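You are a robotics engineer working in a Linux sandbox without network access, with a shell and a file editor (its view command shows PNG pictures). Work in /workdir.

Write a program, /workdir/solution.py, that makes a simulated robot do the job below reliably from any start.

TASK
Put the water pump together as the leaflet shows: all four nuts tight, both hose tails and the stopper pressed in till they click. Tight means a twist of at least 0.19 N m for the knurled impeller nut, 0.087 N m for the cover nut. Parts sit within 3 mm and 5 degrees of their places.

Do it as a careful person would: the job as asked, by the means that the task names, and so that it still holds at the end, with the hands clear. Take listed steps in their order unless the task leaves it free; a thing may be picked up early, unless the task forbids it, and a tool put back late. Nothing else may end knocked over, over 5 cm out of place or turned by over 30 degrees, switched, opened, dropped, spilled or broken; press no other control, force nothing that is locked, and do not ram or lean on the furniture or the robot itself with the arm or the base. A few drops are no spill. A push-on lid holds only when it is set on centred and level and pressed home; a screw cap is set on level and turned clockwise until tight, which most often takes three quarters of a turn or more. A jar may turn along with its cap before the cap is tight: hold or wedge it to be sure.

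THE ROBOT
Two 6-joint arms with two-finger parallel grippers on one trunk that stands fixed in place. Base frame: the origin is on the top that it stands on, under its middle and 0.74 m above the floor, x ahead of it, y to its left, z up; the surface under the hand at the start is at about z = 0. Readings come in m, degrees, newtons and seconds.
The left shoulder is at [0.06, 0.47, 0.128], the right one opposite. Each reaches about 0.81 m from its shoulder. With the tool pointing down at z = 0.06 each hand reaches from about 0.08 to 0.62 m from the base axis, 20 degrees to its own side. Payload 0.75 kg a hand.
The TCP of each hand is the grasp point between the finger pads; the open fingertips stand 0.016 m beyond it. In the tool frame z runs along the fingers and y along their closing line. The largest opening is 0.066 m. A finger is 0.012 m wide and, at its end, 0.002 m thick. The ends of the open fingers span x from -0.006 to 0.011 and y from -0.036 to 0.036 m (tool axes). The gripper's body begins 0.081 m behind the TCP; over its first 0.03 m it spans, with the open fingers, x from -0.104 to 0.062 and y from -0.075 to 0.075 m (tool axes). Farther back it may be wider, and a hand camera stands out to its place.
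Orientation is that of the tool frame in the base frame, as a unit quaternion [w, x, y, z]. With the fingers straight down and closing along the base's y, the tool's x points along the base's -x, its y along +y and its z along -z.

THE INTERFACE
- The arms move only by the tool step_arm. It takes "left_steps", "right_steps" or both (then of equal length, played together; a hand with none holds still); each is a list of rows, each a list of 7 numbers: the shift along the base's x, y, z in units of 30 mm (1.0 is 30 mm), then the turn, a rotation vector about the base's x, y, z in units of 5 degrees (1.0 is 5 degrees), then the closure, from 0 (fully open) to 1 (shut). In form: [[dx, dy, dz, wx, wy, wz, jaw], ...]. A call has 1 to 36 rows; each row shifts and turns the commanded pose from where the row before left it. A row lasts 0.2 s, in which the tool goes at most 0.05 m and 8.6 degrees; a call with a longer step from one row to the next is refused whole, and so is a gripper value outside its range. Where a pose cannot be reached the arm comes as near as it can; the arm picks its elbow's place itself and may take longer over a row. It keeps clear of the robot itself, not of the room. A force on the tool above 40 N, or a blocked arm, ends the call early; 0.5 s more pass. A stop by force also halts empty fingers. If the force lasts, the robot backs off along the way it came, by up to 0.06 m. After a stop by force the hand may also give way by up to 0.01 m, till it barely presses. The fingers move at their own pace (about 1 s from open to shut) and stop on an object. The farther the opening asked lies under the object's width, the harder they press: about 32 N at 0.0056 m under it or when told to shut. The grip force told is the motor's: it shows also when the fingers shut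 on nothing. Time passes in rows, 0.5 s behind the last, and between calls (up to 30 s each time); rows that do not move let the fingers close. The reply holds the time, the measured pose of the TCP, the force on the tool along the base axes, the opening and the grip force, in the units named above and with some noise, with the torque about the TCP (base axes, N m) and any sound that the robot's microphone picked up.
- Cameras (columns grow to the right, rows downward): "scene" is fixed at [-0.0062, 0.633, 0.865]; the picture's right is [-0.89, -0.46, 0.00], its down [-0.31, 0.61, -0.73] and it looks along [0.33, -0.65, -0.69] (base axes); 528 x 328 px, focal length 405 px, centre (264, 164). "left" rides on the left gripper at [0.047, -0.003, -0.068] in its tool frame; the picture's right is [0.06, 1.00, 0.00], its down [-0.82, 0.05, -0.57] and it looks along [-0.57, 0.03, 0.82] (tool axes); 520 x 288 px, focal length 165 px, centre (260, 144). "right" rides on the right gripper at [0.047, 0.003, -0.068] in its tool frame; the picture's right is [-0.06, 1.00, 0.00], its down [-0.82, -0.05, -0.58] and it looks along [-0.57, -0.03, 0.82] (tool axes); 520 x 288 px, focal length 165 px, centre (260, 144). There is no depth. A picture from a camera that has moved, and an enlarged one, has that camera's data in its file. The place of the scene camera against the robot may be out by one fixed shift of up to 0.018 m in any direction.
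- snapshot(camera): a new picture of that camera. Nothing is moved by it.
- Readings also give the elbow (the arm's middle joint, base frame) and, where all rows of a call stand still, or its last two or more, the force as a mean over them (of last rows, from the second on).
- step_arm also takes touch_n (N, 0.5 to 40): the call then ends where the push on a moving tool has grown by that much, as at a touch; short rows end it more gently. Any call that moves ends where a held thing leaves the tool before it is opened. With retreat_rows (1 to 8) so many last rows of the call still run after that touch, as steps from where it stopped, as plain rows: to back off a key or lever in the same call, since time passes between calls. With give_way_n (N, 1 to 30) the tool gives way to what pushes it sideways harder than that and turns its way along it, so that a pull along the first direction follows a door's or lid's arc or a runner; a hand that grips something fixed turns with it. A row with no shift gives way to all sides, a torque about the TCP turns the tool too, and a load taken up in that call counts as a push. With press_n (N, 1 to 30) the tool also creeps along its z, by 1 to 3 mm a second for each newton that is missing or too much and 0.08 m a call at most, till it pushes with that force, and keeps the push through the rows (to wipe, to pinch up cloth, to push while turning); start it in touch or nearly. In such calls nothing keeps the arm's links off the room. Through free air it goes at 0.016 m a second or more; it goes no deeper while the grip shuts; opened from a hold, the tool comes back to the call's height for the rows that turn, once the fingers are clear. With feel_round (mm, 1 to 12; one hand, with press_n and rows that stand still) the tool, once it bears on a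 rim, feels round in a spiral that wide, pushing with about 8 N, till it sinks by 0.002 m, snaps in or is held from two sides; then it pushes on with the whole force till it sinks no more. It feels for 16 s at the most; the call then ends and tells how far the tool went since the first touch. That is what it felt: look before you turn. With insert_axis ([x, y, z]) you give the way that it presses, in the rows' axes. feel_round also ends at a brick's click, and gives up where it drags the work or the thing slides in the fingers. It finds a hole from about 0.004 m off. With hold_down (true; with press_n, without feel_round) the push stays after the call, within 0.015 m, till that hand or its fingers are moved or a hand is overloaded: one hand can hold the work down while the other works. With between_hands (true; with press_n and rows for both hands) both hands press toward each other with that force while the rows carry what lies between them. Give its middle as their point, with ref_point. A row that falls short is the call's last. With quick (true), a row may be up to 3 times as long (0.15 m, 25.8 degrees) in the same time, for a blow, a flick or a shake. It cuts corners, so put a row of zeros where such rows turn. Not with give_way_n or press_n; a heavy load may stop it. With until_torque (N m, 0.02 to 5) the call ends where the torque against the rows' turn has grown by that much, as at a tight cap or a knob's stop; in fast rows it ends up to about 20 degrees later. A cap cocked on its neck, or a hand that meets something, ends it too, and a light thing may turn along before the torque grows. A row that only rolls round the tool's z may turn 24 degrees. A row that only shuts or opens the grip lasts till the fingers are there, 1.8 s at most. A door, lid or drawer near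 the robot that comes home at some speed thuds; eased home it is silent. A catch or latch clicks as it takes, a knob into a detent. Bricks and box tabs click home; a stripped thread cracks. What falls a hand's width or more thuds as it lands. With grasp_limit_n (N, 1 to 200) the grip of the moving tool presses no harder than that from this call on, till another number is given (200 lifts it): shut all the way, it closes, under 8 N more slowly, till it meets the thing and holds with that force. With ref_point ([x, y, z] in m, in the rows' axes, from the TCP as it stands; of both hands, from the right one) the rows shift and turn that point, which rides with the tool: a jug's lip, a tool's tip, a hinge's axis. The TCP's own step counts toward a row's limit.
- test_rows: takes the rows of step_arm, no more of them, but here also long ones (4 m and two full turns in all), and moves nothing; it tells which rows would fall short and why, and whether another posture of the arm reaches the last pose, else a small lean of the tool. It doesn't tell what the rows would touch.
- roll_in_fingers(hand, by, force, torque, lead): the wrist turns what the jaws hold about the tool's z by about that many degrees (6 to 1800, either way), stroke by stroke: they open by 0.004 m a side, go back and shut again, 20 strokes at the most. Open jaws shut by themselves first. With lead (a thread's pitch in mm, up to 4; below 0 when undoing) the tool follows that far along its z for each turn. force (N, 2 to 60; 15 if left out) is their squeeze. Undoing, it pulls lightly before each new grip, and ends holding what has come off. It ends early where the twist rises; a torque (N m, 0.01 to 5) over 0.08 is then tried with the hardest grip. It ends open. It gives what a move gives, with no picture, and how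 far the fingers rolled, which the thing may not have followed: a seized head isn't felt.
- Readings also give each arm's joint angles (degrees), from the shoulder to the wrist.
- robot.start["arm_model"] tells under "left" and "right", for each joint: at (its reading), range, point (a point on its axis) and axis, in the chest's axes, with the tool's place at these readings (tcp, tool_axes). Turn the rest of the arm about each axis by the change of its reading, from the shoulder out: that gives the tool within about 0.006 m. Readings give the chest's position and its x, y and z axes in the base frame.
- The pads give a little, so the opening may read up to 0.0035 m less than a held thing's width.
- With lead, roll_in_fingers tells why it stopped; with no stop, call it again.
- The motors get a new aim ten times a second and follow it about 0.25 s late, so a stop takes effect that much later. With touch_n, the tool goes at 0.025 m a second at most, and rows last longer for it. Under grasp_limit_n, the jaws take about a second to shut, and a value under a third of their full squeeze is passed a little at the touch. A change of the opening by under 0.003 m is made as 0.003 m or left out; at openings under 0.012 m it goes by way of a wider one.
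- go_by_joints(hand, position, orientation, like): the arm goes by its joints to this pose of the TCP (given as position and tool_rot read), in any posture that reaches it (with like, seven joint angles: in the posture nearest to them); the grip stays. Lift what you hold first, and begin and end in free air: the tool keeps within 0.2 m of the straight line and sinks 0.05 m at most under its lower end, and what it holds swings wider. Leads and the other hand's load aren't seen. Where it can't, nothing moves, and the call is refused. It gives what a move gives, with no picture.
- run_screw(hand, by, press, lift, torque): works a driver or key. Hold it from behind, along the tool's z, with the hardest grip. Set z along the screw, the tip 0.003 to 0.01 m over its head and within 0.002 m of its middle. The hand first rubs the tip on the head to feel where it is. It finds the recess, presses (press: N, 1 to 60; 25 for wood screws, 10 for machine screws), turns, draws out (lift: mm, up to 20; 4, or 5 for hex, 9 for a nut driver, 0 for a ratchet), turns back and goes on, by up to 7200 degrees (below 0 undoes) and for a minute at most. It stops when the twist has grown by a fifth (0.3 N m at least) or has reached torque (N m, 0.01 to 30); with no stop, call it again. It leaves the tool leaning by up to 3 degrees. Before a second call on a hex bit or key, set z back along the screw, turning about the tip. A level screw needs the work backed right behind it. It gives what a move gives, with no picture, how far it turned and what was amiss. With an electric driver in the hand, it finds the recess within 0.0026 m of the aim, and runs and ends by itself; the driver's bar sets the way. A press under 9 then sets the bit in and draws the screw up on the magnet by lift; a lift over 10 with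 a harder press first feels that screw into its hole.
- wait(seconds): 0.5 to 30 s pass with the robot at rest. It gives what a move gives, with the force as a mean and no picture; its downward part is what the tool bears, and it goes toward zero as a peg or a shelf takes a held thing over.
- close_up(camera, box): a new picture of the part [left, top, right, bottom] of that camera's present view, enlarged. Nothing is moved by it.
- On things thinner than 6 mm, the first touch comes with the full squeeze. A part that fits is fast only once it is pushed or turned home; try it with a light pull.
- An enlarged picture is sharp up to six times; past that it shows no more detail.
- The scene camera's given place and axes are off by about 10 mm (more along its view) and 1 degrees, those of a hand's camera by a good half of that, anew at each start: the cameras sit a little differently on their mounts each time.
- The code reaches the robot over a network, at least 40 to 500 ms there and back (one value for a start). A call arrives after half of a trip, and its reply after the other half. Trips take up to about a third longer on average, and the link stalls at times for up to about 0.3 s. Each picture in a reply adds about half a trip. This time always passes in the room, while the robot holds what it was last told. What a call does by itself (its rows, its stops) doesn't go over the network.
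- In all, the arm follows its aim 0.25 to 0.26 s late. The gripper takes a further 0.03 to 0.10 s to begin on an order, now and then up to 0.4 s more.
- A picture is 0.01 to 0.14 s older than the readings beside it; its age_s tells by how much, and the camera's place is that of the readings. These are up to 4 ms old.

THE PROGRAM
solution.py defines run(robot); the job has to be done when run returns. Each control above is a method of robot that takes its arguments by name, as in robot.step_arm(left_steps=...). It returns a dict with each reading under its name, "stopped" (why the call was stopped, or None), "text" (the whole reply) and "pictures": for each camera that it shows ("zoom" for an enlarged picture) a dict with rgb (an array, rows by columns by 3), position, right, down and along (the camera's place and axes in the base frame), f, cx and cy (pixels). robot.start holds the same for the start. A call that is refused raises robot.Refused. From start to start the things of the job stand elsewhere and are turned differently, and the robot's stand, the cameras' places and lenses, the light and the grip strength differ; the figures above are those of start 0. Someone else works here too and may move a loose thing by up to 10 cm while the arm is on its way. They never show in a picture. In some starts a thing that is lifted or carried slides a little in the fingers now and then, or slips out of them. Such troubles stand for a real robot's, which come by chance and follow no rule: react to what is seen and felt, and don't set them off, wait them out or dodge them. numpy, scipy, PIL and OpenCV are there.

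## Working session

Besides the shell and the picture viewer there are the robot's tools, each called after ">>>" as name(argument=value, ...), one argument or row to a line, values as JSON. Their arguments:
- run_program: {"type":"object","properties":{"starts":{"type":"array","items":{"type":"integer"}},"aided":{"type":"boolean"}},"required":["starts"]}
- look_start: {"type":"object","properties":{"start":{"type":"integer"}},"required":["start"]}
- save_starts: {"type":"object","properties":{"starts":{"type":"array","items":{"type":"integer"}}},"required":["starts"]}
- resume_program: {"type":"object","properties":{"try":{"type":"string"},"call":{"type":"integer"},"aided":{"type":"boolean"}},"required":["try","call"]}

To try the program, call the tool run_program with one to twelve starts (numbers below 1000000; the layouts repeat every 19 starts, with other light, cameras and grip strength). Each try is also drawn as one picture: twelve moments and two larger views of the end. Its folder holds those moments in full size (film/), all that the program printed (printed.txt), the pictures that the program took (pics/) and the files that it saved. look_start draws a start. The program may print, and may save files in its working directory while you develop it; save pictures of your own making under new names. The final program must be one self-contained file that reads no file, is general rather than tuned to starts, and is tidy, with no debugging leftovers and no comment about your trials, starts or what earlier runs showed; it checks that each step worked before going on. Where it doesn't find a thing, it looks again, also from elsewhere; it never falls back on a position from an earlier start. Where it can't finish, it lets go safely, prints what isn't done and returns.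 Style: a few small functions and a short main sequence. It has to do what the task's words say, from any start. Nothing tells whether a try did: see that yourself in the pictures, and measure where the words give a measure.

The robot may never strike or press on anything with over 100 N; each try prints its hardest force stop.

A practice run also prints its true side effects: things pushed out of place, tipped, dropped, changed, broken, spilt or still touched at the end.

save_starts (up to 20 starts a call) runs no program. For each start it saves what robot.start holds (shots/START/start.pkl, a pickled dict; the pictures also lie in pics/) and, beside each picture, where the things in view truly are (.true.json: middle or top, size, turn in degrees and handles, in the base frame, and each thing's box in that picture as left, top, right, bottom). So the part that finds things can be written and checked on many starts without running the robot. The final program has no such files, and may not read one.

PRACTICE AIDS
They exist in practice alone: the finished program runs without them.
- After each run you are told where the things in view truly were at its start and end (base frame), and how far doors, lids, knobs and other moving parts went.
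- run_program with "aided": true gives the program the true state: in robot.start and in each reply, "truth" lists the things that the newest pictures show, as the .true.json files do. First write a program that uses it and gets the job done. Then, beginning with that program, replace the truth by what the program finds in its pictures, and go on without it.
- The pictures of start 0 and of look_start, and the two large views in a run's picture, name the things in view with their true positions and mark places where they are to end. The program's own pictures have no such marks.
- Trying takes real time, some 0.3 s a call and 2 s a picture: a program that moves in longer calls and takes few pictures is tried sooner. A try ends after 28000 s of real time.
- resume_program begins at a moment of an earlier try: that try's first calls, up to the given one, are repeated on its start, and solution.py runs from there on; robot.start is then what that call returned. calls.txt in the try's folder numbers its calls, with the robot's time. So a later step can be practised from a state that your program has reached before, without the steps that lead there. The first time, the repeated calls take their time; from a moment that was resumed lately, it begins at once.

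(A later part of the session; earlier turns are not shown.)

```bash
cd /workdir && cat src/g_handle.py
```

```text
# ---------------------------------------------------------------- choosing a grip

STANDOFF, LIFT, PLAY = 0.045, 0.035, 0.005
Way = namedtuple("Way", "arm approach grip opening spot")


def access(bench, thing, poses, grips, gape, offsets):
    """Rates each arm and grip on the part at each pose, with the hand lifted and drawn back by each of the offsets."""
    T, widths = poses[None] @ grips[:, None], np.minimum(thing.span(grips) + gape, FULL_OPENING)
    lean, skew = angle(T[..., :3, 2], -UP), np.abs(T[..., 2, 1])
    strain = np.array([norm(T[..., :2, 3] - arm.shoulder[:2], axis=-1) - thing.stretch for arm in bench.arms]).clip(0) / 0.025
    merits = np.where((lean < 72) & (skew < 0.45), -(lean / 40) ** 2 - 8 * skew, -np.inf) - strain ** 2
    for (arm, merit), (lift, back), width in product(zip(bench.arms, merits), offsets, set(widths)):
        free = (merit > -np.inf) & (widths == width)[:, None]
        merit[free] += bench.merit(arm, rise(lift) @ T[free] @ rise(-back), width, [thing])
    return merits


def at_rest(bench, thing, T, grips, gape):
    """For each arm, grip and symmetry: how well the part can be taken from pose T, or laid there."""
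    height = bench.floor(carry(T, thing.shape.fixed[0])).min()
    poses = rise(-height * (height < 0.005)) @ T @ thing.symmetries()
    return access(bench, thing, poses, grips, gape, [(0, 0), (0, STANDOFF), (LIFT, 0)])


def at_seat(bench, thing, grips):
    """For each arm, grip and spin: how well the part can be put on."""
    merits = access(bench, thing, thing.place @ thing.spins, grips, 0.004, [(thing.let_go * MM, 0), ((thing.entry + 30) * MM, 0)])
    lean = angle(grips[:, :3, 2], -UP)[:, None]
    return merits - np.where(lean > thing.lean + 1, np.inf, (lean / 45) ** 3)


def free_spots(bench, thing):
    """Chance poses in which the part may rest on a free piece of board or table; half of them lie between the arms."""
    (_, middle, half), radius = bench.board, thing.shape.radius
    over_edge = (np.abs(bench.ground - middle) - half)[:, :2].max(1)
    ground = RNG.permutation(bench.ground[over_edge * bench.ground[:, 2] < -0.9 * radius])[:6000]
    places = carry(bench.site, np.c_[ground[:, :2], (ground[:, 2] > 0) * BOARD_TOP])
    places = places[(places[:, 0] > 0.11) & (np.abs(places[:, 1]) < 0.5)]
    places = places[bench.clearance(places + 0.018 * UP, [thing]) > min(radius + 0.02, 0.066)]
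    shared = places[np.argsort(np.max([norm(places - arm.shoulder, axis=1) for arm in bench.arms], 0))]
    for place in np.reshape(list(zip(shared[:240:4], places)), (-1, 3)):
        T = spin(RNG.uniform(0, 360)) @ pose(turn=[0, RNG.choice(thing.tilts), 0]) @ pose(-thing.shape.middle)
        yield pose(place - carry(T, thing.shape.fixed[0])[:, 2].min() * UP) @ T


def ways_to_take(bench, thing):
    """The merits of all grips on the part where it lies, with the fingers' gape and slew that its corner allows."""
    best = None
    for rank, (gape, slew) in enumerate([(12, 0), (12, 15), (12, -15), (8, 0), (14, 28), (14, -28), (5, 0)]):
        grips, cost = thing.grips(slew)
        merits = at_rest(bench, thing, thing.T, grips, gape * MM) - cost[:, None] - rank / 2
        if best is None or merits.max() > best[0].max():
            best = merits, gape * MM, slew
        if merits.max() > -8:
            break
    return best


def plan(bench, thing, whim):
    """The best way to take the part; with a spot to lay it on, if that is the better way to its seat."""
    (grips, cost), (take, gape, slew) = thing.grips(), ways_to_take(bench, thing)
    seats = at_seat(bench, thing, grips)
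    takes, gives = take.max(2) + whim * RNG.normal(size=len(cost)), seats.max(2)
    options, useful = [((takes + gives).max(), takes + gives, None)], np.maximum(takes, gives).max(0) > -np.inf
    for T in free_spots(bench, thing):
        if options[0][0] > -14 or sum(option[0] > -25 for option in options) > 10:
            break
        there = np.full(take.shape, -np.inf)
        there[:, useful] = at_rest(bench, thing, T, grips[useful], 0.012)
        first, second = takes + there.max(2), max((there.max(2) - cost + gives).max(), -40)
        unsteady = abs(angle(T[:3, 2], UP) - thing.tilts[0]) > 1
        options.append((second + first.max() / 3 - 4 * unsteady, first, T @ thing.symmetries()[there.argmax(2)]))
    best, merit, spots = max(options, key=itemgetter(0))
    if best == -np.inf:
        raise Failed(f"no hand can take the {thing.name}")
    arm, k = np.unravel_index(merit.argmax(), merit.shape)
    thing.T, thing.seat = thing.T @ thing.symmetries()[take[arm, k].argmax()], thing.seat @ thing.spins[seats[arm, k].argmax()]
    return Way(bench.arms[arm], thing.grips(slew)[0][k], grips[k], thing.span(grips[k]) + gape, None if spots is None else spots[arm, k])


# ---------------------------------------------------------------- picking and placing

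def sight(bench, arm, thing, spread, tries):
    """The thing's pose in a close-up from where the hand is, and the share of its edges that were found."""
    view = look(bench, arm, thing, margin=1.5 * spread[0] * MM + 0.002)
    if thing is arm.held:
        thing.T = arm.hand @ arm.hold
    reach = view.f * spread[0] * MM / norm(thing.middle - view.T[:3, 3])
    reaches, rolls = [r for r in (24, 16, 10) if r < 2 * reach] + [6, 4, 3], thing.shape.rolls
    T, share = max((best_fit([view], thing.shape, thing.T @ spin(a), spread, tries=tries // len(rolls), reaches=reaches)
                    for a in rolls), key=itemgetter(1))
    return T, share * (thing.mounted or thing is arm.held or likeness(view, thing.shape, T)[0] > 0.35)


def locate(bench, arm, thing, spread):
    """Looks where exactly the thing is, and seeks it more widely if it shows poorly there. The pump moves as one."""
    T, share = sight(bench, arm, thing, spread, 24)
    if share < 0.45:
        wider = sight(bench, arm, thing, 3 * spread, 72)
        T, share = wider if wider[1] > share + 0.08 or share < 0.38 else (T, share)
    if share < 0.38:
        raise Failed(f"the {thing.name} is not where it should be")
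    if thing.period <= 15:
        T = pose((T - thing.T)[:3, 3]) @ aligned(thing.T, T[:3, 2])
    change = T @ inv(thing.T)
    for moved in [t for t in [bench.motor, *bench.things] if t.mounted] if thing.mounted else [thing]:
        moved.T = change @ moved.T


def locate_base(bench, arm, thing, spread=doubt(3, 0.7, 0.3, 1)):
    """Looks where the part's seat is. The cover shows better than the studs, but has some play on them."""
    locate(bench, arm, thing.landmark or thing.base, spread)
    if thing.landmark:
        T, share = sight(bench, arm, thing.base, doubt(1.2, 0.1, 0.05, 0.3), 16)
        thing.base.T = T if share > 0.55 else thing.base.T


def check_hold(bench, arm, spread=doubt(3, 2, 5, 3)):
    """Sees how the part sits in the fingers."""
    thing = arm.held
    if not arm.holding:
        raise Failed(f"the {thing.name} is not in the fingers")
    thing.T = arm.hand @ arm.hold
    locate(bench, arm, thing, spread)
    arm.hold = inv(arm.hand) @ thing.T


def pick(bench, thing, way):
    """Takes the part, after two looks on the way there, and lifts it."""
    arm, way.arm.adrift = way.arm, True
    arm.open(way.opening)
    bench.go(arm, thing.T @ way.approach @ rise(-STANDOFF))
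    locate(bench, arm, thing, doubt(5, 3, 3, 5))
    arm.arrive(thing.T @ way.approach @ rise(-0.02), within=(arm.width - thing.span(way.grip)) / 4 / MM, depth=4)
    locate(bench, arm, thing, doubt(3, 2, 2, 2))
    arm.arrive(thing.T @ way.approach, within=0.7, depth=1)
    arm.shut(thing.force)
    arm.held, arm.hold, arm.source = thing, inv(arm.hand) @ thing.T @ way.approach @ inv(way.grip), arm.hand
    arm.glide(rise(LIFT) @ arm.hand, 5)
    check_hold(bench, arm)


def touch_down(arm, way, beyond=3.5):
    """Lowers the hand onto what should lie so many mm below, with a light push, or till it is well beyond that."""
    level = arm.hand[2, 3] / MM - way
    for push, force in zip((way - 1, 3, 2, 2, 2, 2, 2), (9, 9, 9, 6, 5, 4, 3)):
        arm.sink(push)
        if arm.hand[2, 3] / MM < level - beyond or arm.force[2] > force:
            break


def release(arm):
    """Lets go, and draws the hand up and a little back."""
    thing = arm.held
    thing.T = arm.hand @ arm.hold
    arm.relax()
    arm.open(thing.span(inv(arm.hold)) + (0.004 if thing.let_go else 0.007))
    arm.held = None
    arm.glide(rise(0.025) @ arm.hand @ rise(-0.005), 5)


def set_down(bench, arm, T):
    """Lays the held part on the table, with the hand at pose T."""
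    bench.go(arm, rise(LIFT) @ T)
    arm.arrive(rise(0.005) @ T, within=3, depth=2.5)
    touch_down(arm, gap(T, arm.hand)[2])
    release(arm)


def fetch(bench, thing, whim):
    """Gets the part into a hand that can put it on."""
    for _ in range(5):
        way = plan(bench, thing, whim)
        pick(bench, thing, way)
        if way.spot is None:
            return way.arm
        set_down(bench, way.arm, way.spot @ inv(way.arm.hold))
    raise Failed(f"the {thing.name} does not come to lie well")


def line_up(bench, arm, thing):
    """Brings the held part over its seat, and looks at both. The cover hides the motor, which is seen from beside it."""
    def over(height):
        return thing.place @ rise((thing.entry + height) * MM) @ inv(arm.hold)
    if thing.shape is COVER:
        aside = pose(ray(np.arange(0, 360, 20)) * 0.11) @ over(35)
        seen = carry(inv(aside @ arm.lens), [thing.base.middle])[:, 0]
        aside = aside[(bench.merit(arm, aside, arm.width) > -np.inf) & (np.abs(seen[:, 1] / seen[:, 2]) < 0.5)]
        bench.go(arm, min(aside, key=lambda T: norm(T[:3, 3] - arm.shoulder)))
        locate_base(bench, arm, thing, doubt(3, 0.3, 0.15, 1))
    bench.go(arm, over(30))
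    arm.glide(over(15))
    check_hold(bench, arm)
    if thing.shape is not COVER:
        locate_base(bench, arm, thing)


def probe(bench, arm, thing, shift):
    """Sets the held part down lightly, so many mm off where its seat seems to be; tells whether it went in."""
    slope = arm.rates(arm.hold)[1, :3]
    hover = pose((shift + 4 * slope / slope[2]) * MM) @ thing.place @ rise(thing.entry * MM)
    arm.arrive(hover @ inv(arm.hold), arm.hold, 0.3, 1.8)
    touch_down(arm, gap(thing.place, arm.hand @ arm.hold)[2] - thing.entry, thing.bite + 1)
    if gap(thing.place, arm.hand @ arm.hold)[2] < thing.entry - thing.bite:
        check_hold(bench, arm, doubt(1, 1, 3, 2))
    off = gap(thing.place, arm.hand @ arm.hold)
    return off[2] < thing.entry - thing.bite and norm(off[:2]) < 4


def put_on(bench, arm, thing):
    """Threads the held part onto its seat, as far as it goes with a light push, and lets go.

    A camera tells depth poorly, so the tries are spread along its line of sight."""
    for tries, depth in enumerate([-0.5, -1.5, 0.5, -2.5, 1.5, 0, -1, 1, -2, -3] * 3):
        if tries % 5 == 0:
            line_up(bench, arm, thing)
        way = (arm.hand @ arm.hold)[:3, 3] - (arm.hand @ arm.lens)[:3, 3]
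        way = way / norm(way) * [1, 1, 0]
        if probe(bench, arm, thing, depth * way * norm(way) ** 2 + RNG.normal(size=3) * [1, 1, 0] * min(tries / 15, 0.6)):
            for level in [*np.arange(thing.entry - 10, thing.let_go + 1, -9), thing.let_go - 1]:
                goal = thing.place @ rise(level * MM) @ inv(arm.hold)
                goal[:2, 3] = arm.hand[:2, 3]
                if gap(goal, arm.hand)[2] > 3 and arm.glide(goal, 3)[2] < -4:
                    break
            thing.mounted = True
            return release(arm)
        arm.glide(thing.place @ rise((thing.entry + 15) * MM) @ inv(arm.hold), 3)
    raise Failed(f"the {thing.name} does not go on")


# ---------------------------------------------------------------- making fast

def see_on_seat(bench, arm, thing):
    """Looks how a part that was put on stands over its seat; it may be cocked."""
    view = look(bench, arm, thing, thing.place @ rise(thing.entry * MM / 2), thing.entry * MM / 3 + 0.003)
    T, share = max((fit([view], thing.shape, thing.place @ rise(h * MM) @ spin(a), doubt(0.7, 2, 1.5, 4), reaches=(10, 6, 4, 3))
                    for h in np.arange(-1, thing.entry + 3, 1.5) for a in thing.shape.rolls), key=itemgetter(1))
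    for _ in range(3):
        if share < 0.6:
            T, share = best_fit([view], thing.shape, T, doubt(1.5, 2, 8, 4), tries=25, reaches=(10, 6, 4, 3))
    if share < 0.5 or norm(gap(thing.place, T)[:2]) > 6:
        raise Failed(f"the {thing.name} is not on the pump")
    thing.T = T


def inspect(bench, thing):
    """Takes a slanting look at a part that was put on. If it shows from no side, it has come off."""
    for whim in (0, 2, 3, 4):
        arm = take_view(bench, carry(thing.place, thing.shape.middle), 0.15, whim, slant=45)
        with suppress(Failed):
            locate_base(bench, arm, thing)
            return see_on_seat(bench, arm, thing)
    thing.mounted = False
    raise Failed(f"the {thing.name} is not on the pump")


def close_in(bench, arm, thing, hand):
    """Brings the hand, given in the part's frame, over a part that was put on. Gives its pose for the part when home."""
    bench.go(arm, thing.place @ rise(thing.height * MM + 0.045) @ hand)
    locate_base(bench, arm, thing)
    arm.arrive(thing.place @ rise(thing.height * MM + 0.03) @ hand, depth=4)
    with suppress(Failed):
        see_on_seat(bench, arm, thing)
    return pose((thing.middle - carry(thing.place, thing.shape.middle)) * [1, 1, 0]) @ thing.place @ hand


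def stroke_plan(bench, nut):
    """The arm, the hand's pose on the nut in the middle of a stroke, and the stroke's angle that turn it best."""
    rolls, options = np.arange(0, 360, 4), []
    for arm, (heading, lean) in product(bench.arms, [(0, 0), *product(range(0, 360, 30), (5, 10, 15, 20))]):
        off_axis = arm.frames(arm.trim)[1][:3, 3] * [0.5, 0.5, 0]
        T = rise(nut.thread.height * MM) @ leaning(heading, lean, rolls) @ pose(off_axis + [0, 0, 0.003])
        merit = bench.merit(arm, nut.place @ T, nut.width + PLAY, [nut])
        for half in range(4, 9):
            worst = np.min([np.roll(merit, i) for i in range(-half, half + 1)], 0)
            options.append((worst.max() + min(half, 6) + half / 5 - lean / 5, arm, T[worst.argmax()], 8 * half))
    best = max(options, key=itemgetter(0))
    if best[0] == -np.inf:
        raise Failed(f"no hand has room to turn the {nut.name}")
    return best[1:]


def turn(arm, nut, rows, force):
    """Plays rows that end with the nut in the fingers; gives the twist."""
    arm.play(rows, grasp_limit_n=force)
    if arm.width < 0.7 * nut.width:
        raise Failed(f"the fingers have slipped off the {nut.name}")
    return arm.twist


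def new_grip(arm, nut, back):
    return arm.jaw_row(nut.width + PLAY) + arm.level_rows() + arm.roll_rows(-back) + arm.jaw_row(0)


def tighten(arm, nut, stroke):
    """Turns the nut on in small steps with the hardest grip; tells whether three strokes have met its twist."""
    turned, firm = stroke, []
    while len(firm) < 20 and sum(firm[-4:]) < 3:
        twists = [turn(arm, nut, new_grip(arm, nut, turned) + arm.roll_rows(8), 200)]
        while len(twists) < stroke / 8 and twists[-1] < 1.35 * nut.thread.twist:
            twists.append(turn(arm, nut, arm.roll_rows(8), 200))
        turned = 8 * len(twists)
        firm.append(max(twists) > nut.thread.twist)
    arm.play(arm.jaw_row(nut.width + PLAY) + arm.roll_rows(stroke / 2 - turned))
    return sum(firm[-4:]) >= 3


def screw(bench, nut):
    """Runs a nut that stands on its thread down by short strokes; tells whether it then got tight."""
    arm, middle, stroke = stroke_plan(bench, nut)
    arm.open(nut.width + 0.015)
    home = close_in(bench, arm, nut, middle)
    arm.open(nut.width + PLAY + 0.002)
    arm.arrive(home, within=0.7)
    arm.play(arm.roll_rows(stroke / 2))
    for _ in range(int(nut.height / nut.thread.pitch * 360 / stroke)):
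        turn(arm, nut, new_grip(arm, nut, stroke) + arm.roll_rows(stroke), nut.thread.grip)
    tight = tighten(arm, nut, stroke)
    arm.glide(rise(0.035) @ home, 5)
    return tight


def press_plan(bench, thing):
    """The arm, and the pose of its fingertips on the part, that press it most squarely."""
    top, opening = np.multiply(thing.top, MM)
    heading, lean = np.array(list(product(range(0, 360, 15), (0, 8, -8, 16, -16, 24, -24, 32, -32)))).T
    tips = rise(top) @ leaning(heading, lean) @ pose(np.outer(-4 * np.sign(lean), [MM, 0, 0]))
    merits = [sum(bench.merit(arm, thing.place @ rise(h) @ tips, opening, [thing, bench.motor]) for h in (0, thing.height * MM + 0.04))
              - np.abs(lean) / 4 for arm in bench.arms]
    if np.max(merits) == -np.inf:
        raise Failed(f"no hand has room to press the {thing.name}")
    which, best = np.unravel_index(np.argmax(merits), np.shape(merits))
    return bench.arms[which], tips[best]


def press(bench, thing):
    """Pushes a part home with the fingertips, giving way sideways; tells whether it clicked or the push was firm."""
    arm, tips = press_plan(bench, thing)
    arm.open(thing.top[1] * MM)
    home = close_in(bench, arm, thing, tips)
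    aim, force, clicks = (thing.height + 4) * UP, np.zeros(3), arm.clicks
    arm.arrive(pose(aim * MM) @ home, within=0.8, depth=2.5)
    with suppress(HeldUp):
        while force[2] < thing.push and aim[2] > -50 and arm.clicks == clicks:
            aim += np.r_[0.12 * force[:2] * (force[2] > 10), -np.clip((thing.push + 2 - force[2]) / 3.5, 1.5, 6)]
            arm.glide(pose(aim * MM) @ home, 2)
            force = arm.force
    arm.glide(rise(thing.height * MM + 0.035) @ home, 3)
    return aim[2] > -50 or arm.clicks > clicks


def secure(bench, thing):
    """Screws or presses a part that was put on till it sits on its seat, and fast if it has to be."""
    fast = not (thing.thread or thing.tight_fit)
    for tries in range(5):
        inspect(bench, thing)
        if fast and thing.height < thing.slack + 0.3 * max(tries - 1, 0):
            return
        fast = (screw if thing.thread else press)(bench, thing)
    raise Failed(f"the {thing.name} does not go home")
```

```bash
cd /workdir && cat src/h_main.py src/f_look.py
```

```text
# ---------------------------------------------------------------- the job

def come_clear(bench, arm):
    """After a mishap: draws the hand up from what it is near, and lays back what it still holds."""
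    arm.relax()
    if not arm.holding:
        if arm.held:
            arm.held.T, arm.held = arm.hand @ arm.hold, None
        arm.open(arm.width + 0.005)
    with suppress(Failed):
        for _ in range(5):
            if bench.room(arm, arm.hand, arm.width, load=True)[0] < 0.012:
                arm.glide(rise(0.015) @ arm.hand @ rise(-0.003), 3)
    if arm.held:
        set_down(bench, arm, arm.source)


def clear_both(bench, troubles):
    for arm in bench.arms:
        with suppress(troubles):
            come_clear(bench, arm)


def prepare(bench, troubles):
    """Gets its bearings and finds the parts; after a mishap, begins anew."""
    for attempt in range(3):
        try:
            get_bearings(bench, attempt)
            return survey(bench, attempt)
        except troubles as trouble:
            reason = trouble
            clear_both(bench, troubles)
    raise Failed(reason)


def install(bench, thing, troubles):
    """Fetches one part, puts it on and makes it fast; after a mishap, looks where it is and tries again."""
    near = bench.motor.middle
    for attempt in range(10):
        try:
            if not thing.mounted:
                find_again(bench, thing, near)
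                put_on(bench, fetch(bench, thing, whim=min(attempt / 3, 2)), thing)
            return secure(bench, thing)
        except troubles as trouble:
            reason, slipped = trouble, any(arm.held and not arm.holding for arm in bench.arms)
            clear_both(bench, troubles)
            if slipped and norm(gap(thing.place, thing.T)[:2]) < 10:
                thing.mounted = True
            if not thing.mounted and thing.T is not None:
                near = thing.middle
                thing.lose()
    raise Failed(reason)


def run(robot):
    bench, troubles = Bench(robot), (Failed, robot.Refused, ValueError)
    to_do = list(bench.things)
    try:
        prepare(bench, troubles)
        while to_do:
            install(bench, to_do[0], troubles)
            to_do.pop(0)
    except (GiveUp, *troubles) as trouble:
        print(f"Stopped, as {trouble}. Not done: {', '.join(thing.name for thing in to_do)}.")
    for arm in bench.arms:
        with suppress(GiveUp, *troubles):
            come_clear(bench, arm)
            bench.park(arm)

# ---------------------------------------------------------------- getting one's bearings

def viewpoints(bench, arm, point, distance, leans=range(-30, 46, 15)):
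    """Free poses of the hand from which its camera sees the point clear of the fingers."""
    turn, lean, roll = np.array(list(product(range(-60, 61, 30), leans, range(-135, 136, 45)))).T
    T = leaning(bearing(point - arm.shoulder) + turn, lean, roll)
    T[:, :3, 3] = point - carry(T, [arm.lens[:3, 3]])[:, 0] - distance * (T[:, :3, :3] @ [-0.29, 0, 0.957])
    return T[(joint_room(arm.joints(T)) > 12) & (bench.room(arm, T, FULL_OPENING, load=True) > 0.02)]


def take_view(bench, point, distance, whim=0.0, slant=0, arms=None):
    """Brings a camera to where it sees the point past all else, at about this slant; with whim, from a chance side."""
    arms = arms or sorted(bench.arms, key=lambda arm: norm(arm.shoulder - point) + whim * RNG.normal() / 20)
    for farther, arm in product((0, 0.03, 0.07), arms):
        poses = viewpoints(bench, arm, point, distance + farther)
        if len(poses):
            sight = (poses @ arm.lens)[:, :3, 3] - point
            free = bench.clearance((point + sight[:, None] * np.linspace(0.3, 0.9, 8)[:, None]).reshape(-1, 3))
            cost = np.abs(angle(sight, UP) - slant) / 10 + np.abs(arm.joints(poses) - arm.q).sum(1) / 150 + whim * RNG.normal(size=len(poses))
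            bench.go(arm, poses[np.argmin(cost - 200 * free.reshape(len(poses), -1).min(1).clip(max=0.03))])
            if arm.width < 0.06 and not arm.held:
                arm.open(FULL_OPENING)
            return arm
    raise Failed("there is no place to look from")


def look_down(bench, point, radius, distance, **how):
    """A picture of the ball round a point, from above."""
    return take_view(bench, point, distance, **how).view(point, radius)


def look(bench, arm, thing, T=None, margin=0.008):
    """A close-up of a thing, with all that may hide it as screens."""
    T = thing.T if T is None else T
    view = arm.view(carry(T, thing.shape.middle), thing.shape.radius + margin)
    view.screens = [s for s in bench.solids([thing]) if norm(s[1][:3, 3] - T[:3, 3]) < 0.2]
    if arm.held and arm.held is not thing:
        view.screens.append((arm.held.shape, arm.hand @ arm.hold))
    return view


def patches(view, mask, height):
    """The connected patches of a mask, the largest first: (area in square mm, place on that level, mask)."""
    mask = cv2.morphologyEx(mask.astype(np.uint8), cv2.MORPH_OPEN, np.ones((3, 3)))
    count, labels, stats, centres = cv2.connectedComponentsWithStats(cv2.morphologyEx(mask, cv2.MORPH_CLOSE, np.ones((5, 5))))
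    places = view.on_plane(centres, height)
    areas = stats[:, 4] * (carry(inv(view.T), places)[:, 2] / view.f / MM) ** 2
    return [(areas[i], places[i], labels == i) for i in np.argsort(-areas) if i > 0 and areas[i] > 40]


def sight_motor(view, T, turns):
    """Seeks the motor widely round pose T; gives its pose and the share of its edges that were found."""
    reach = view.f * 0.06 / norm(T[:3, 3] - view.T[:3, 3])
    fits = [fit([view], MOTOR, start, doubt(10, 15, 6, 6), reaches=(16, 10, 6, 4, 3))
            for start in scan(view, MOTOR, np.array([rise(h) @ T @ spin(a) for a in turns for h in (-0.02, 0, 0.02)]), reach)[:12]]
    return max(fits, key=itemgetter(1))


def fit_trims(bench):
    """Fits both arms' trims, and the motor's place on the board, to all sightings of the motor; stray ones count little."""
    spread = np.r_[np.tile([2.5] * 5 + [3, 3, 3, 1.5, 1.5, 3, 6, 6, 6], 2), 50, 50, 10]

    def motor(x):
        return nudge(bench.motor.T, [x[28], x[29], 0, 0, 0, x[30]])

    def misses(x):
        rows = [x / spread]
        for arm, trim in zip(bench.arms, (x[:14], x[14:28])):
            if arm.sightings:
                q, seen = map(np.array, zip(*arm.sightings))
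                miss = gap(inv(motor(x)) @ arm.hands(q, trim) @ arm.lens @ seen, np.eye(4)) / np.repeat([0.3, 0.12], 3)
                rows.append((miss / (1 + (miss ** 2).sum(1, keepdims=True) / 20) ** 0.35).ravel())
        return np.concatenate(rows)
    x = least_squares(misses, np.r_[bench.arms[0].trim, bench.arms[1].trim, 0, 0, 0]).x
    bench.arms[0].trim, bench.arms[1].trim, bench.motor.T = x[:14], x[14:28], motor(x)


def find_motor(bench):
    """Looks at each large blue thing till one is the motor."""
    for y, arm in product((0, -0.15, 0.15, -0.3, 0.3), bench.arms):
        with suppress(Failed):
            view = look_down(bench, np.array([0.3, y, 0.1]), 1, 0.33, arms=[arm])
            for area, place, _ in patches(view, view.tints == BLUE, FLANGE_TOP):
                if area > 2500 and 0.1 < place[0] < 0.55 and abs(place[1]) < 0.4:
                    near = look_down(bench, place, 0.11, 0.25, arms=[arm])
                    T, share = sight_motor(near, pose(place), range(0, 120, 10))
                    if share > 0.55:
                        bench.motor.T = pose([*T[:2, 3], FLANGE_TOP]) @ spin(bearing(T[:2, 0]))
                        arm.sightings.append((near.q, inv(near.T) @ T))
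                        return fit_trims(bench)
    raise Failed("the motor is not to be seen")


def calibrate(bench, arm):
    """Looks at the motor from several sides, and learns from that where the hand truly is."""
    motor, tried = bench.motor, []
    for _ in range(16):
        wide = len(arm.sightings) < 3
        poses = viewpoints(bench, arm, motor.middle, 0.22 if wide else 0.16, leans=(0, 20, 40))
        if tried:
            unlike = norm((arm.joints(poses)[:, None] - tried) * [2, 2, 2, 1, 1, 0.7], axis=2).min(1)
            bench.go(arm, poses[np.argsort(unlike)[int(len(poses) * RNG.uniform(0.85, 0.99))]])
        else:
            bench.go(arm, arm.nearest(poses))
        tried.append(arm.q)
        view = look(bench, arm, motor, margin=0.035 if wide else 0)
        T, share = sight_motor(view, motor.T, range(-16, 17, 8)) if wide else best_fit(
            [view], MOTOR, motor.T, doubt(3, 3, 1, 1.5), tries=10, reaches=WIDE)
        if share > 0.55:
            arm.sightings.append((view.q, inv(view.T) @ T))
            fit_trims(bench)
        if len(arm.sightings) >= 8:
            return
    raise Failed(f"the {arm.side} camera does not find the motor")


def find_leaflet(bench, views):
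    """The box that the leaflet fills: it leans back from the nearest edge of the large white patch behind the motor."""
    points = np.zeros((0, 3))
    for view in views:
        ground = carry(inv(bench.site), view.on_plane(view.grid(1), BOARD_TOP).reshape(-1, 3)).reshape(*view.tints.shape, 3)
        light = view.tone.mean(2) > 1.08 * np.median(view.tone.mean(2)[view.tints <= WOOD])
        behind = (np.abs(ground[..., 0] - 0.3) < 0.2) & (np.abs(ground[..., 1]) < 0.45)
        for area, _, mask in patches(view, (view.tints == GREY) & light & behind, BOARD_TOP):
            if area > 6000:
                points = np.r_[points, ground[mask]]
    if not len(points):
        raise Failed("the leaflet is not to be seen")
    near = np.percentile(points[:, 0], 0.2)
    sides = np.percentile(points[points[:, 0] < near + 0.025, 1], [0, 100])
    return bench.site @ pose([near, sides.mean(), BOARD_TOP], [0, 24, 0]), (0.1, 0, 0.15), (0.1, np.ptp(sides) / 2 + 0.01, 0.16)


def get_bearings(bench, attempt):
    """Learns the hands' true poses, and finds the motor, the way it faces and the leaflet."""
    for arm in bench.arms:
        bench.travel(arm, np.array([np.copysign(25 + 8 * attempt, arm.shoulder[1]), -8, 102, 0, 78, 0]))
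        arm.trim, arm.sightings = np.zeros(14), []
        arm.learn_lens()
    find_motor(bench)
    for arm in bench.arms:
        calibrate(bench, arm)
    views = [look_down(bench, bench.motor.T[:3, 3] + [0.07, 0, -0.05], 1, 0.33, arms=[arm]) for arm in bench.arms[::-1]]
    for view in views:
        view.screens = bench.solids()
    bench.motor.T = max(bench.motor.T @ spin(np.arange(0, 360, 120)),
                        key=lambda T: sum(fit([view], MOTOR_FOOT, T, doubt(3, 2, 0.5, 1), reaches=(6, 4, 3))[1] for view in views))
    bench.site = pose(bench.motor.T[:3, 3] * [1, 1, 0]) @ spin((bearing(bench.motor.T[:2, 0]) + 45) % 90 - 45)
    views += [look_down(bench, carry(bench.site, [0.13, y, 0.06]), 1, 0.3, slant=25) for y in (0.27, -0.27)]
    bench.leaflet = find_leaflet(bench, views)


# ---------------------------------------------------------------- finding the parts

LIKELY, SURE = 0.36, 0.5     # picture scores
Blob = namedtuple("Blob", "area place mask tints")


def open_ground(bench, view, margin=0.003):
    """The pixels at which the camera sees the ground past the fingers and all known things."""
    px = view.grid(4)
    free = view.shows(view.on_plane(px.reshape(-1, 2), 0.02))
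    for height in (0.005, 0.014, 0.022, 0.03, 0.045, 0.06, 0.08, 0.1, 0.13):
        free[free] = bench.clearance(view.on_plane(px.reshape(-1, 2)[free], height)) > margin
    return cv2.resize(free.reshape(px.shape[:2]).astype(np.uint8), view.size, interpolation=cv2.INTER_NEAREST) > 0


def blobs(view, free, level=0.02):
    """The patches that have a sharp outline, as stains in the wood have not, and are no label on the loose cover."""
    spans = [(cv2.dilate(view.tone, np.ones((n, n))) - cv2.erode(view.tone, np.ones((n, n)))).max(2) for n in (4, 11)]
    found = []
    for tints in ([GREY], [BLUE], [RED], [*range(RED + 1, len(TINTS))]):
        for area, place, mask in patches(view, np.isin(view.tints, tints) & free, level):
            border = cv2.morphologyEx(mask.astype(np.uint8), cv2.MORPH_GRADIENT, np.ones((3, 3))) > 0
            near, far = spans[0][border], spans[1][border]
            step, contrast, sharpness = np.percentile([near, far, near / (far + 1)], 80, axis=1)
            label = level < FLANGE_TOP and np.mean(view.tints[border & ~mask] == BLUE) > 0.5
            if step > 18 and (sharpness > 0.5 or contrast > 80) and not label:
                found.append(Blob(area, place, mask, tints))
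    return sorted(found, key=lambda blob: -blob.area)


def suspects(bench, view, blob):
    """The loose parts that may be this blob, by its colour and size."""
    tint = np.bincount(view.tints[blob.mask]).argmax()
    return [t for t in bench.things if not t.mounted and 0.04 < blob.area / (np.pi * (t.shape.radius / MM) ** 2) < 1.6
            and max(PAINTS[paint][tint] for paint in t.shape.paint if paint != "any") >= 0.6]


def supports(thing, view, place, lying):
    """What the thing may rest on where it shows at this place: the height of its lowest point, and how that tips it."""
    radius, around = thing.shape.radius, ray(np.arange(0, 360, 10))
    x, y = np.clip(view.pixels(place + around * (radius + 0.008)), 0, view.size - 1).astype(int).T
    board, wood = (view.tints[y, x] == tint for tint in (BOARD, WOOD))
    floors = [floor for floor, seen in ((BOARD_TOP, board), (0, wood)) if seen.sum() > 2] or [BOARD_TOP]
    slopes = [] if len(floors) < 2 else [18] if lying else [a for a in (11, 22, 35, 50) if a * radius < 1.3]
    edge = ray(bearing(around[wood].sum(0) - around[board].sum(0)) + 90)
    tips = [0 * UP] + [a * way for a in (10, 22) for way in around[::6] if thing.fallen and not lying]
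    if place[2] > FLANGE_TOP:
        return list(product(PUMP_LEVELS, tips))
    return [*product(floors, tips), *[(0, a * edge) for a in slopes]] + [(2 * BOARD_TOP, 0 * UP)] * (thing.shape is GASKET or thing.fallen)


def resting_poses(thing, view, place):
    """The ways in which the thing may rest so that its middle shows where the place does."""
    shape, poses = thing.shape, []
    for tilt in (0, 90, 180) if thing.fallen and 90 in thing.tilts else thing.tilts:
        yaws = range(0, 360, 10) if tilt == 90 or shape is COVER else [0]
        for yaw, roll, (floor, tip) in product(yaws, shape.rolls[::2] if tilt == 90 else shape.rolls, supports(thing, view, place, tilt == 90)):
            T = pose(turn=tip) @ spin(yaw) @ pose(turn=[0, tilt, 0]) @ spin(roll) @ pose(-shape.middle)
            poses.append(pose(view.on_plane(view.pixels(place), floor - carry(T, shape.fixed[0])[:, 2].min())) @ T)
    return np.array(poses)


def rate(view, thing, blob, resting, start):
    """Fits the thing to the blob; gives its score and pose. One of the wrong size would seem to float or sink."""
    shape = thing.shape
    T, share = fit([view], shape, start, doubt(3, 2, 5, 8), reaches=(9, 6, 4, 3))
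    if thing.period > 15:
        turns = np.arange(0, 120, 3) if shape is GASKET else np.arange(-9, 10, 3)
        T = max(T @ spin(turns), key=lambda T: view.match(shape, T, 3)[3].mean())
        T, share = fit([view], shape, T, doubt(3, 2, 5, 8), reaches=(6, 4, 3))
    paint, covered = likeness(view, shape, T, blob.mask)
    shown, afloat = view.shows(carry(T, shape.fixed[0])).mean(), carry(T - resting, shape.middle)[2]
    overturned = np.abs(angle(T[:3, 2], UP) - thing.tilts).min() > 55
    return share * paint * shown * covered ** 0.5 * 0.85 ** overturned / (1 + (afloat / 0.007) ** 4), T, resting


def recognise(view, thing, blob):
    """How well the thing explains the blob, and at which pose."""
    reach = view.f * (0.006 + 0.35 * thing.shape.radius) / norm(blob.place - view.T[:3, 3])
    poses = scan(view, thing.shape, scan(view, thing.shape, resting_poses(thing, view, blob.place), reach)[:60], reach / 3)
    best = max((rate(view, thing, blob, T, T) for T in poses[:12]), key=itemgetter(0))
    for _ in range(25):
        if 0.2 < best[0] < 0.6:
            best = max(best, rate(view, thing, blob, best[2], nudge(best[1], RNG.normal(size=6) * doubt(1.5, 1, 5, 5))), key=itemgetter(0))
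    return best[:2]


def examine(bench, blob, whim):
    """Takes a close look at the whole of a blob; gives score and pose for each shape that it may well be."""
    radius, slant = 0, 30 * any(thing.fallen and not thing.mounted for thing in bench.things)
    for _ in range(3):
        radius, first = max(radius, 0.025 + np.sqrt(blob.area) * 0.55 * MM), blob
        view = look_down(bench, blob.place, radius, 0.13 + radius, whim=whim, slant=slant)
        close = norm(view.on_plane(view.grid(1), 0.02) - blob.place, axis=2) < radius / 2
        blob = next((b for b in blobs(view, open_ground(bench, view)) if b.tints == first.tints and close[b.mask].any()), None)
        if blob is None:
            return {}
        if not (blob.mask[[6, -7]].any() or blob.mask[:, [6, -7]].any() or blob.area > 3 * first.area):
            break
    view.screens = [s for s in bench.solids() if norm(s[1][:3, 3] - blob.place) < 0.2]
    find = {shape: recognise(view, t, blob) for shape, t in {t.shape: t for t in suspects(bench, view, blob)}.items()}
    return {shape: result for shape, result in find.items() if result[0] > max(0.25, 0.8 * best_score(find))}


def best_score(find):
    return max((score for score, _ in find.values()), default=0)


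def assign(wanted, finds):
    """Shares the finds out among the wanted parts so that they fit best as a whole."""
    scores = np.array([[find.get(thing.shape, [0])[0] for find in finds] for thing in wanted])
    for thing in wanted:
        thing.score, thing.T = 0, None
    for i, j in zip(*linear_sum_assignment(scores * (scores > LIKELY), maximize=True)):
        if scores[i, j] > LIKELY:
            wanted[i].score, wanted[i].T = finds[j][wanted[i].shape]


def note_board(bench, view, free):
    """Adds the picture's board and wood to those seen before, and fits the board's rectangle to them."""
    px = view.grid(6).reshape(-1, 2)
    x, y = px.astype(int).T
    points, tints = view.on_plane(px, BOARD_TOP), view.tints[y, x]
    keep = free[y, x] & (tints <= WOOD) & (angle(view.T[:3, 3] - points, UP) < 50)
    bench.ground = np.r_[bench.ground, np.c_[carry(inv(bench.site), points)[:, :2], 1 - 2 * tints][keep]]
    low, high = np.full(2, -1.0), np.full(2, 1.0)
    for axis in (0, 1, 0, 1):
        strip = bench.ground[(bench.ground[:, 1 - axis] > low[1 - axis]) & (bench.ground[:, 1 - axis] < high[1 - axis])]
        strip = strip[np.argsort(strip[:, axis])]
        total = np.cumsum(strip[:, 2])
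        if (strip[:, 2] > 0).sum() < 300:
            return
        last = np.argmax(total - np.minimum.accumulate(total))
        low[axis], high[axis] = strip[[total[:last + 1].argmin(), last], axis]
    bench.board = bench.site, (*(low + high) / 2, 0), (*(high - low) / 2, BOARD_TOP)


def note_clutter(bench, views):
    """Fills what else lies on the board, such as the gasket's rest and the nut driver, with balls."""
    balls = []
    for view in views:
        px = view.grid(1)
        ground = view.on_plane(px.reshape(-1, 2), BOARD_TOP)
        inside = (np.abs(carry(inv(bench.site), ground) - bench.board[1]) < np.array(bench.board[2]) - [0.008, 0.008, -1]).all(1)
        inside &= angle(view.T[:3, 3] - ground, UP) < 45
        mask = ~np.isin(view.tints, (BOARD, RED)) & inside.reshape(px.shape[:2]) & open_ground(bench, view, 0.002)
        depth = cv2.distanceTransform(np.pad(mask.astype(np.uint8), 1), cv2.DIST_L2, 5)[1:-1, 1:-1]
        for pixel, size in zip(*[a[(depth > 3) & (depth > cv2.dilate(depth, np.ones((5, 5))) - 0.3)] for a in (px, depth)]):
            radius = min(size * carry(inv(view.T), view.on_plane(pixel, 0.02))[2] / view.f, 0.017)
            ball = np.r_[view.on_plane(pixel, BOARD_TOP + max(radius, 0.01)), radius]
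            if radius > 0.003 and norm(np.reshape(balls, (-1, 4)) - ball, axis=1).min(initial=1) > 0.7 * radius:
                balls.append(ball)
    balls = np.reshape(balls, (-1, 4))
    bench.balls = balls[bench.clearance(balls[:, :3], [t for t in bench.things if t.shape is GASKET]) > balls[:, 3] + 0.006]


def tiles(bench, places, whim):
    """Looks at these places of the table in their order, as many at a time as a picture shows."""
    while len(places := places[(bench.clearance(places + 0.01 * UP) > 0.004) & (places[:, 0] > 0)]):
        spot = places[norm(places - places[0], axis=1) < 0.11].mean(0)
        try:
            view = look_down(bench, spot if bench.clearance(spot[None] + 0.05 * UP) > 0.02 else places[0], 0.085, 0.21, whim=whim)
        except Failed:
            places = places[norm(places - places[0], axis=1) > 0.05]
            continue
        free = open_ground(bench, view)
        note_board(bench, view, free)
        yield view, [blob for blob in blobs(view, free) if angle(view.T[:3, 3] - blob.place, UP) < 55 and suspects(bench, view, blob)]
        seen = np.pad(cv2.erode(np.pad(free.astype(np.uint8), 1), np.ones((21, 21)))[1:-1, 1:-1], 1)
        x, y = np.clip(view.pixels(places) + 1, 0, view.size + 1).astype(int).T
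        places = places[1:][((seen[y, x] == 0) | (angle(view.T[:3, 3] - places, UP) > 50))[1:]]


def sweep(bench, wanted, near=None, whim=0.0):
    """Seeks the wanted parts round a place, or all over the board; if need be, also farther off. Gives the pictures."""
    local = np.array(list(product(np.arange(-0.28, 0.3, 0.02), np.arange(-0.52, 0.53, 0.02), [BOARD_TOP])))
    places, views, finds, examined = carry(bench.site, local), [], [], np.zeros((0, 3))
    order = local @ [0.3, 1, 0] if near is None else norm((places - near)[:, :2], axis=1)
    inner = (np.abs(local[:, :2]) < [0.19, 0.41]).all(1) if near is None else order < 0.15
    for zone, enough in ((inner, 1 if near is None else SURE), (~inner, LIKELY)):
        pictures = tiles(bench, places[zone][np.argsort(order[zone])], whim)
        while min(thing.score for thing in wanted) < enough and (tile := next(pictures, None)):
            views.append(tile[0])
            for blob in tile[1]:
                if norm(examined - blob.place, axis=1).min(initial=1) > 0.015 and bench.clearance(blob.place[None]) > 0.003:
                    examined = np.r_[examined, [blob.place]]
                    with suppress(Failed):
                        finds.append(examine(bench, blob, whim))
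                        if 0 < best_score(finds[-1]) < SURE:
                            finds[-1] = max(finds[-1], examine(bench, blob, whim + 2), key=best_score)
                    assign(wanted, finds)
    return views


def survey(bench, whim):
    """Finds all loose parts anew, and what else lies on the board."""
    loose, bench.balls = [thing for thing in bench.things if not thing.mounted], np.zeros((0, 4))
    assign(loose, [])
    note_clutter(bench, sweep(bench, loose, whim=whim))


def seek_on_pump(bench, thing, whim):
    """Looks whether a part that fell has come to lie on the pump."""
    middle = bench.motor.middle
    view = look_down(bench, middle, 0.05 + thing.shape.radius, 0.2, whim=whim)
    over_pump = norm(view.on_plane(view.grid(1), middle[2]) - middle, axis=2) < 0.06 + thing.shape.radius
    view.screens = bench.solids([thing])
    for blob in blobs(view, over_pump, middle[2]):
        if thing in suspects(bench, view, blob):
            score, T = recognise(view, thing, blob)
            if score > max((LIKELY + SURE) / 2, thing.score) and np.mean(bench.clearance(carry(T, thing.shape.fixed[0]), [thing]) > 0.003) > 0.4:
                thing.score, thing.T = score, T


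def find_again(bench, thing, near):
    """Seeks a part that is not where it was, more than once and from other sides."""
    for whim in range(3):
        if thing.T is None and thing.fallen and (whim or norm((near - bench.motor.middle)[:2]) < 0.08):
            seek_on_pump(bench, thing, 2 * whim)
        if thing.T is None and not whim:
            sweep(bench, [thing], near)
        elif thing.T is None:
            survey(bench, whim)
    if thing.T is None:
        raise GiveUp(f"the {thing.name} is not to be found")
```

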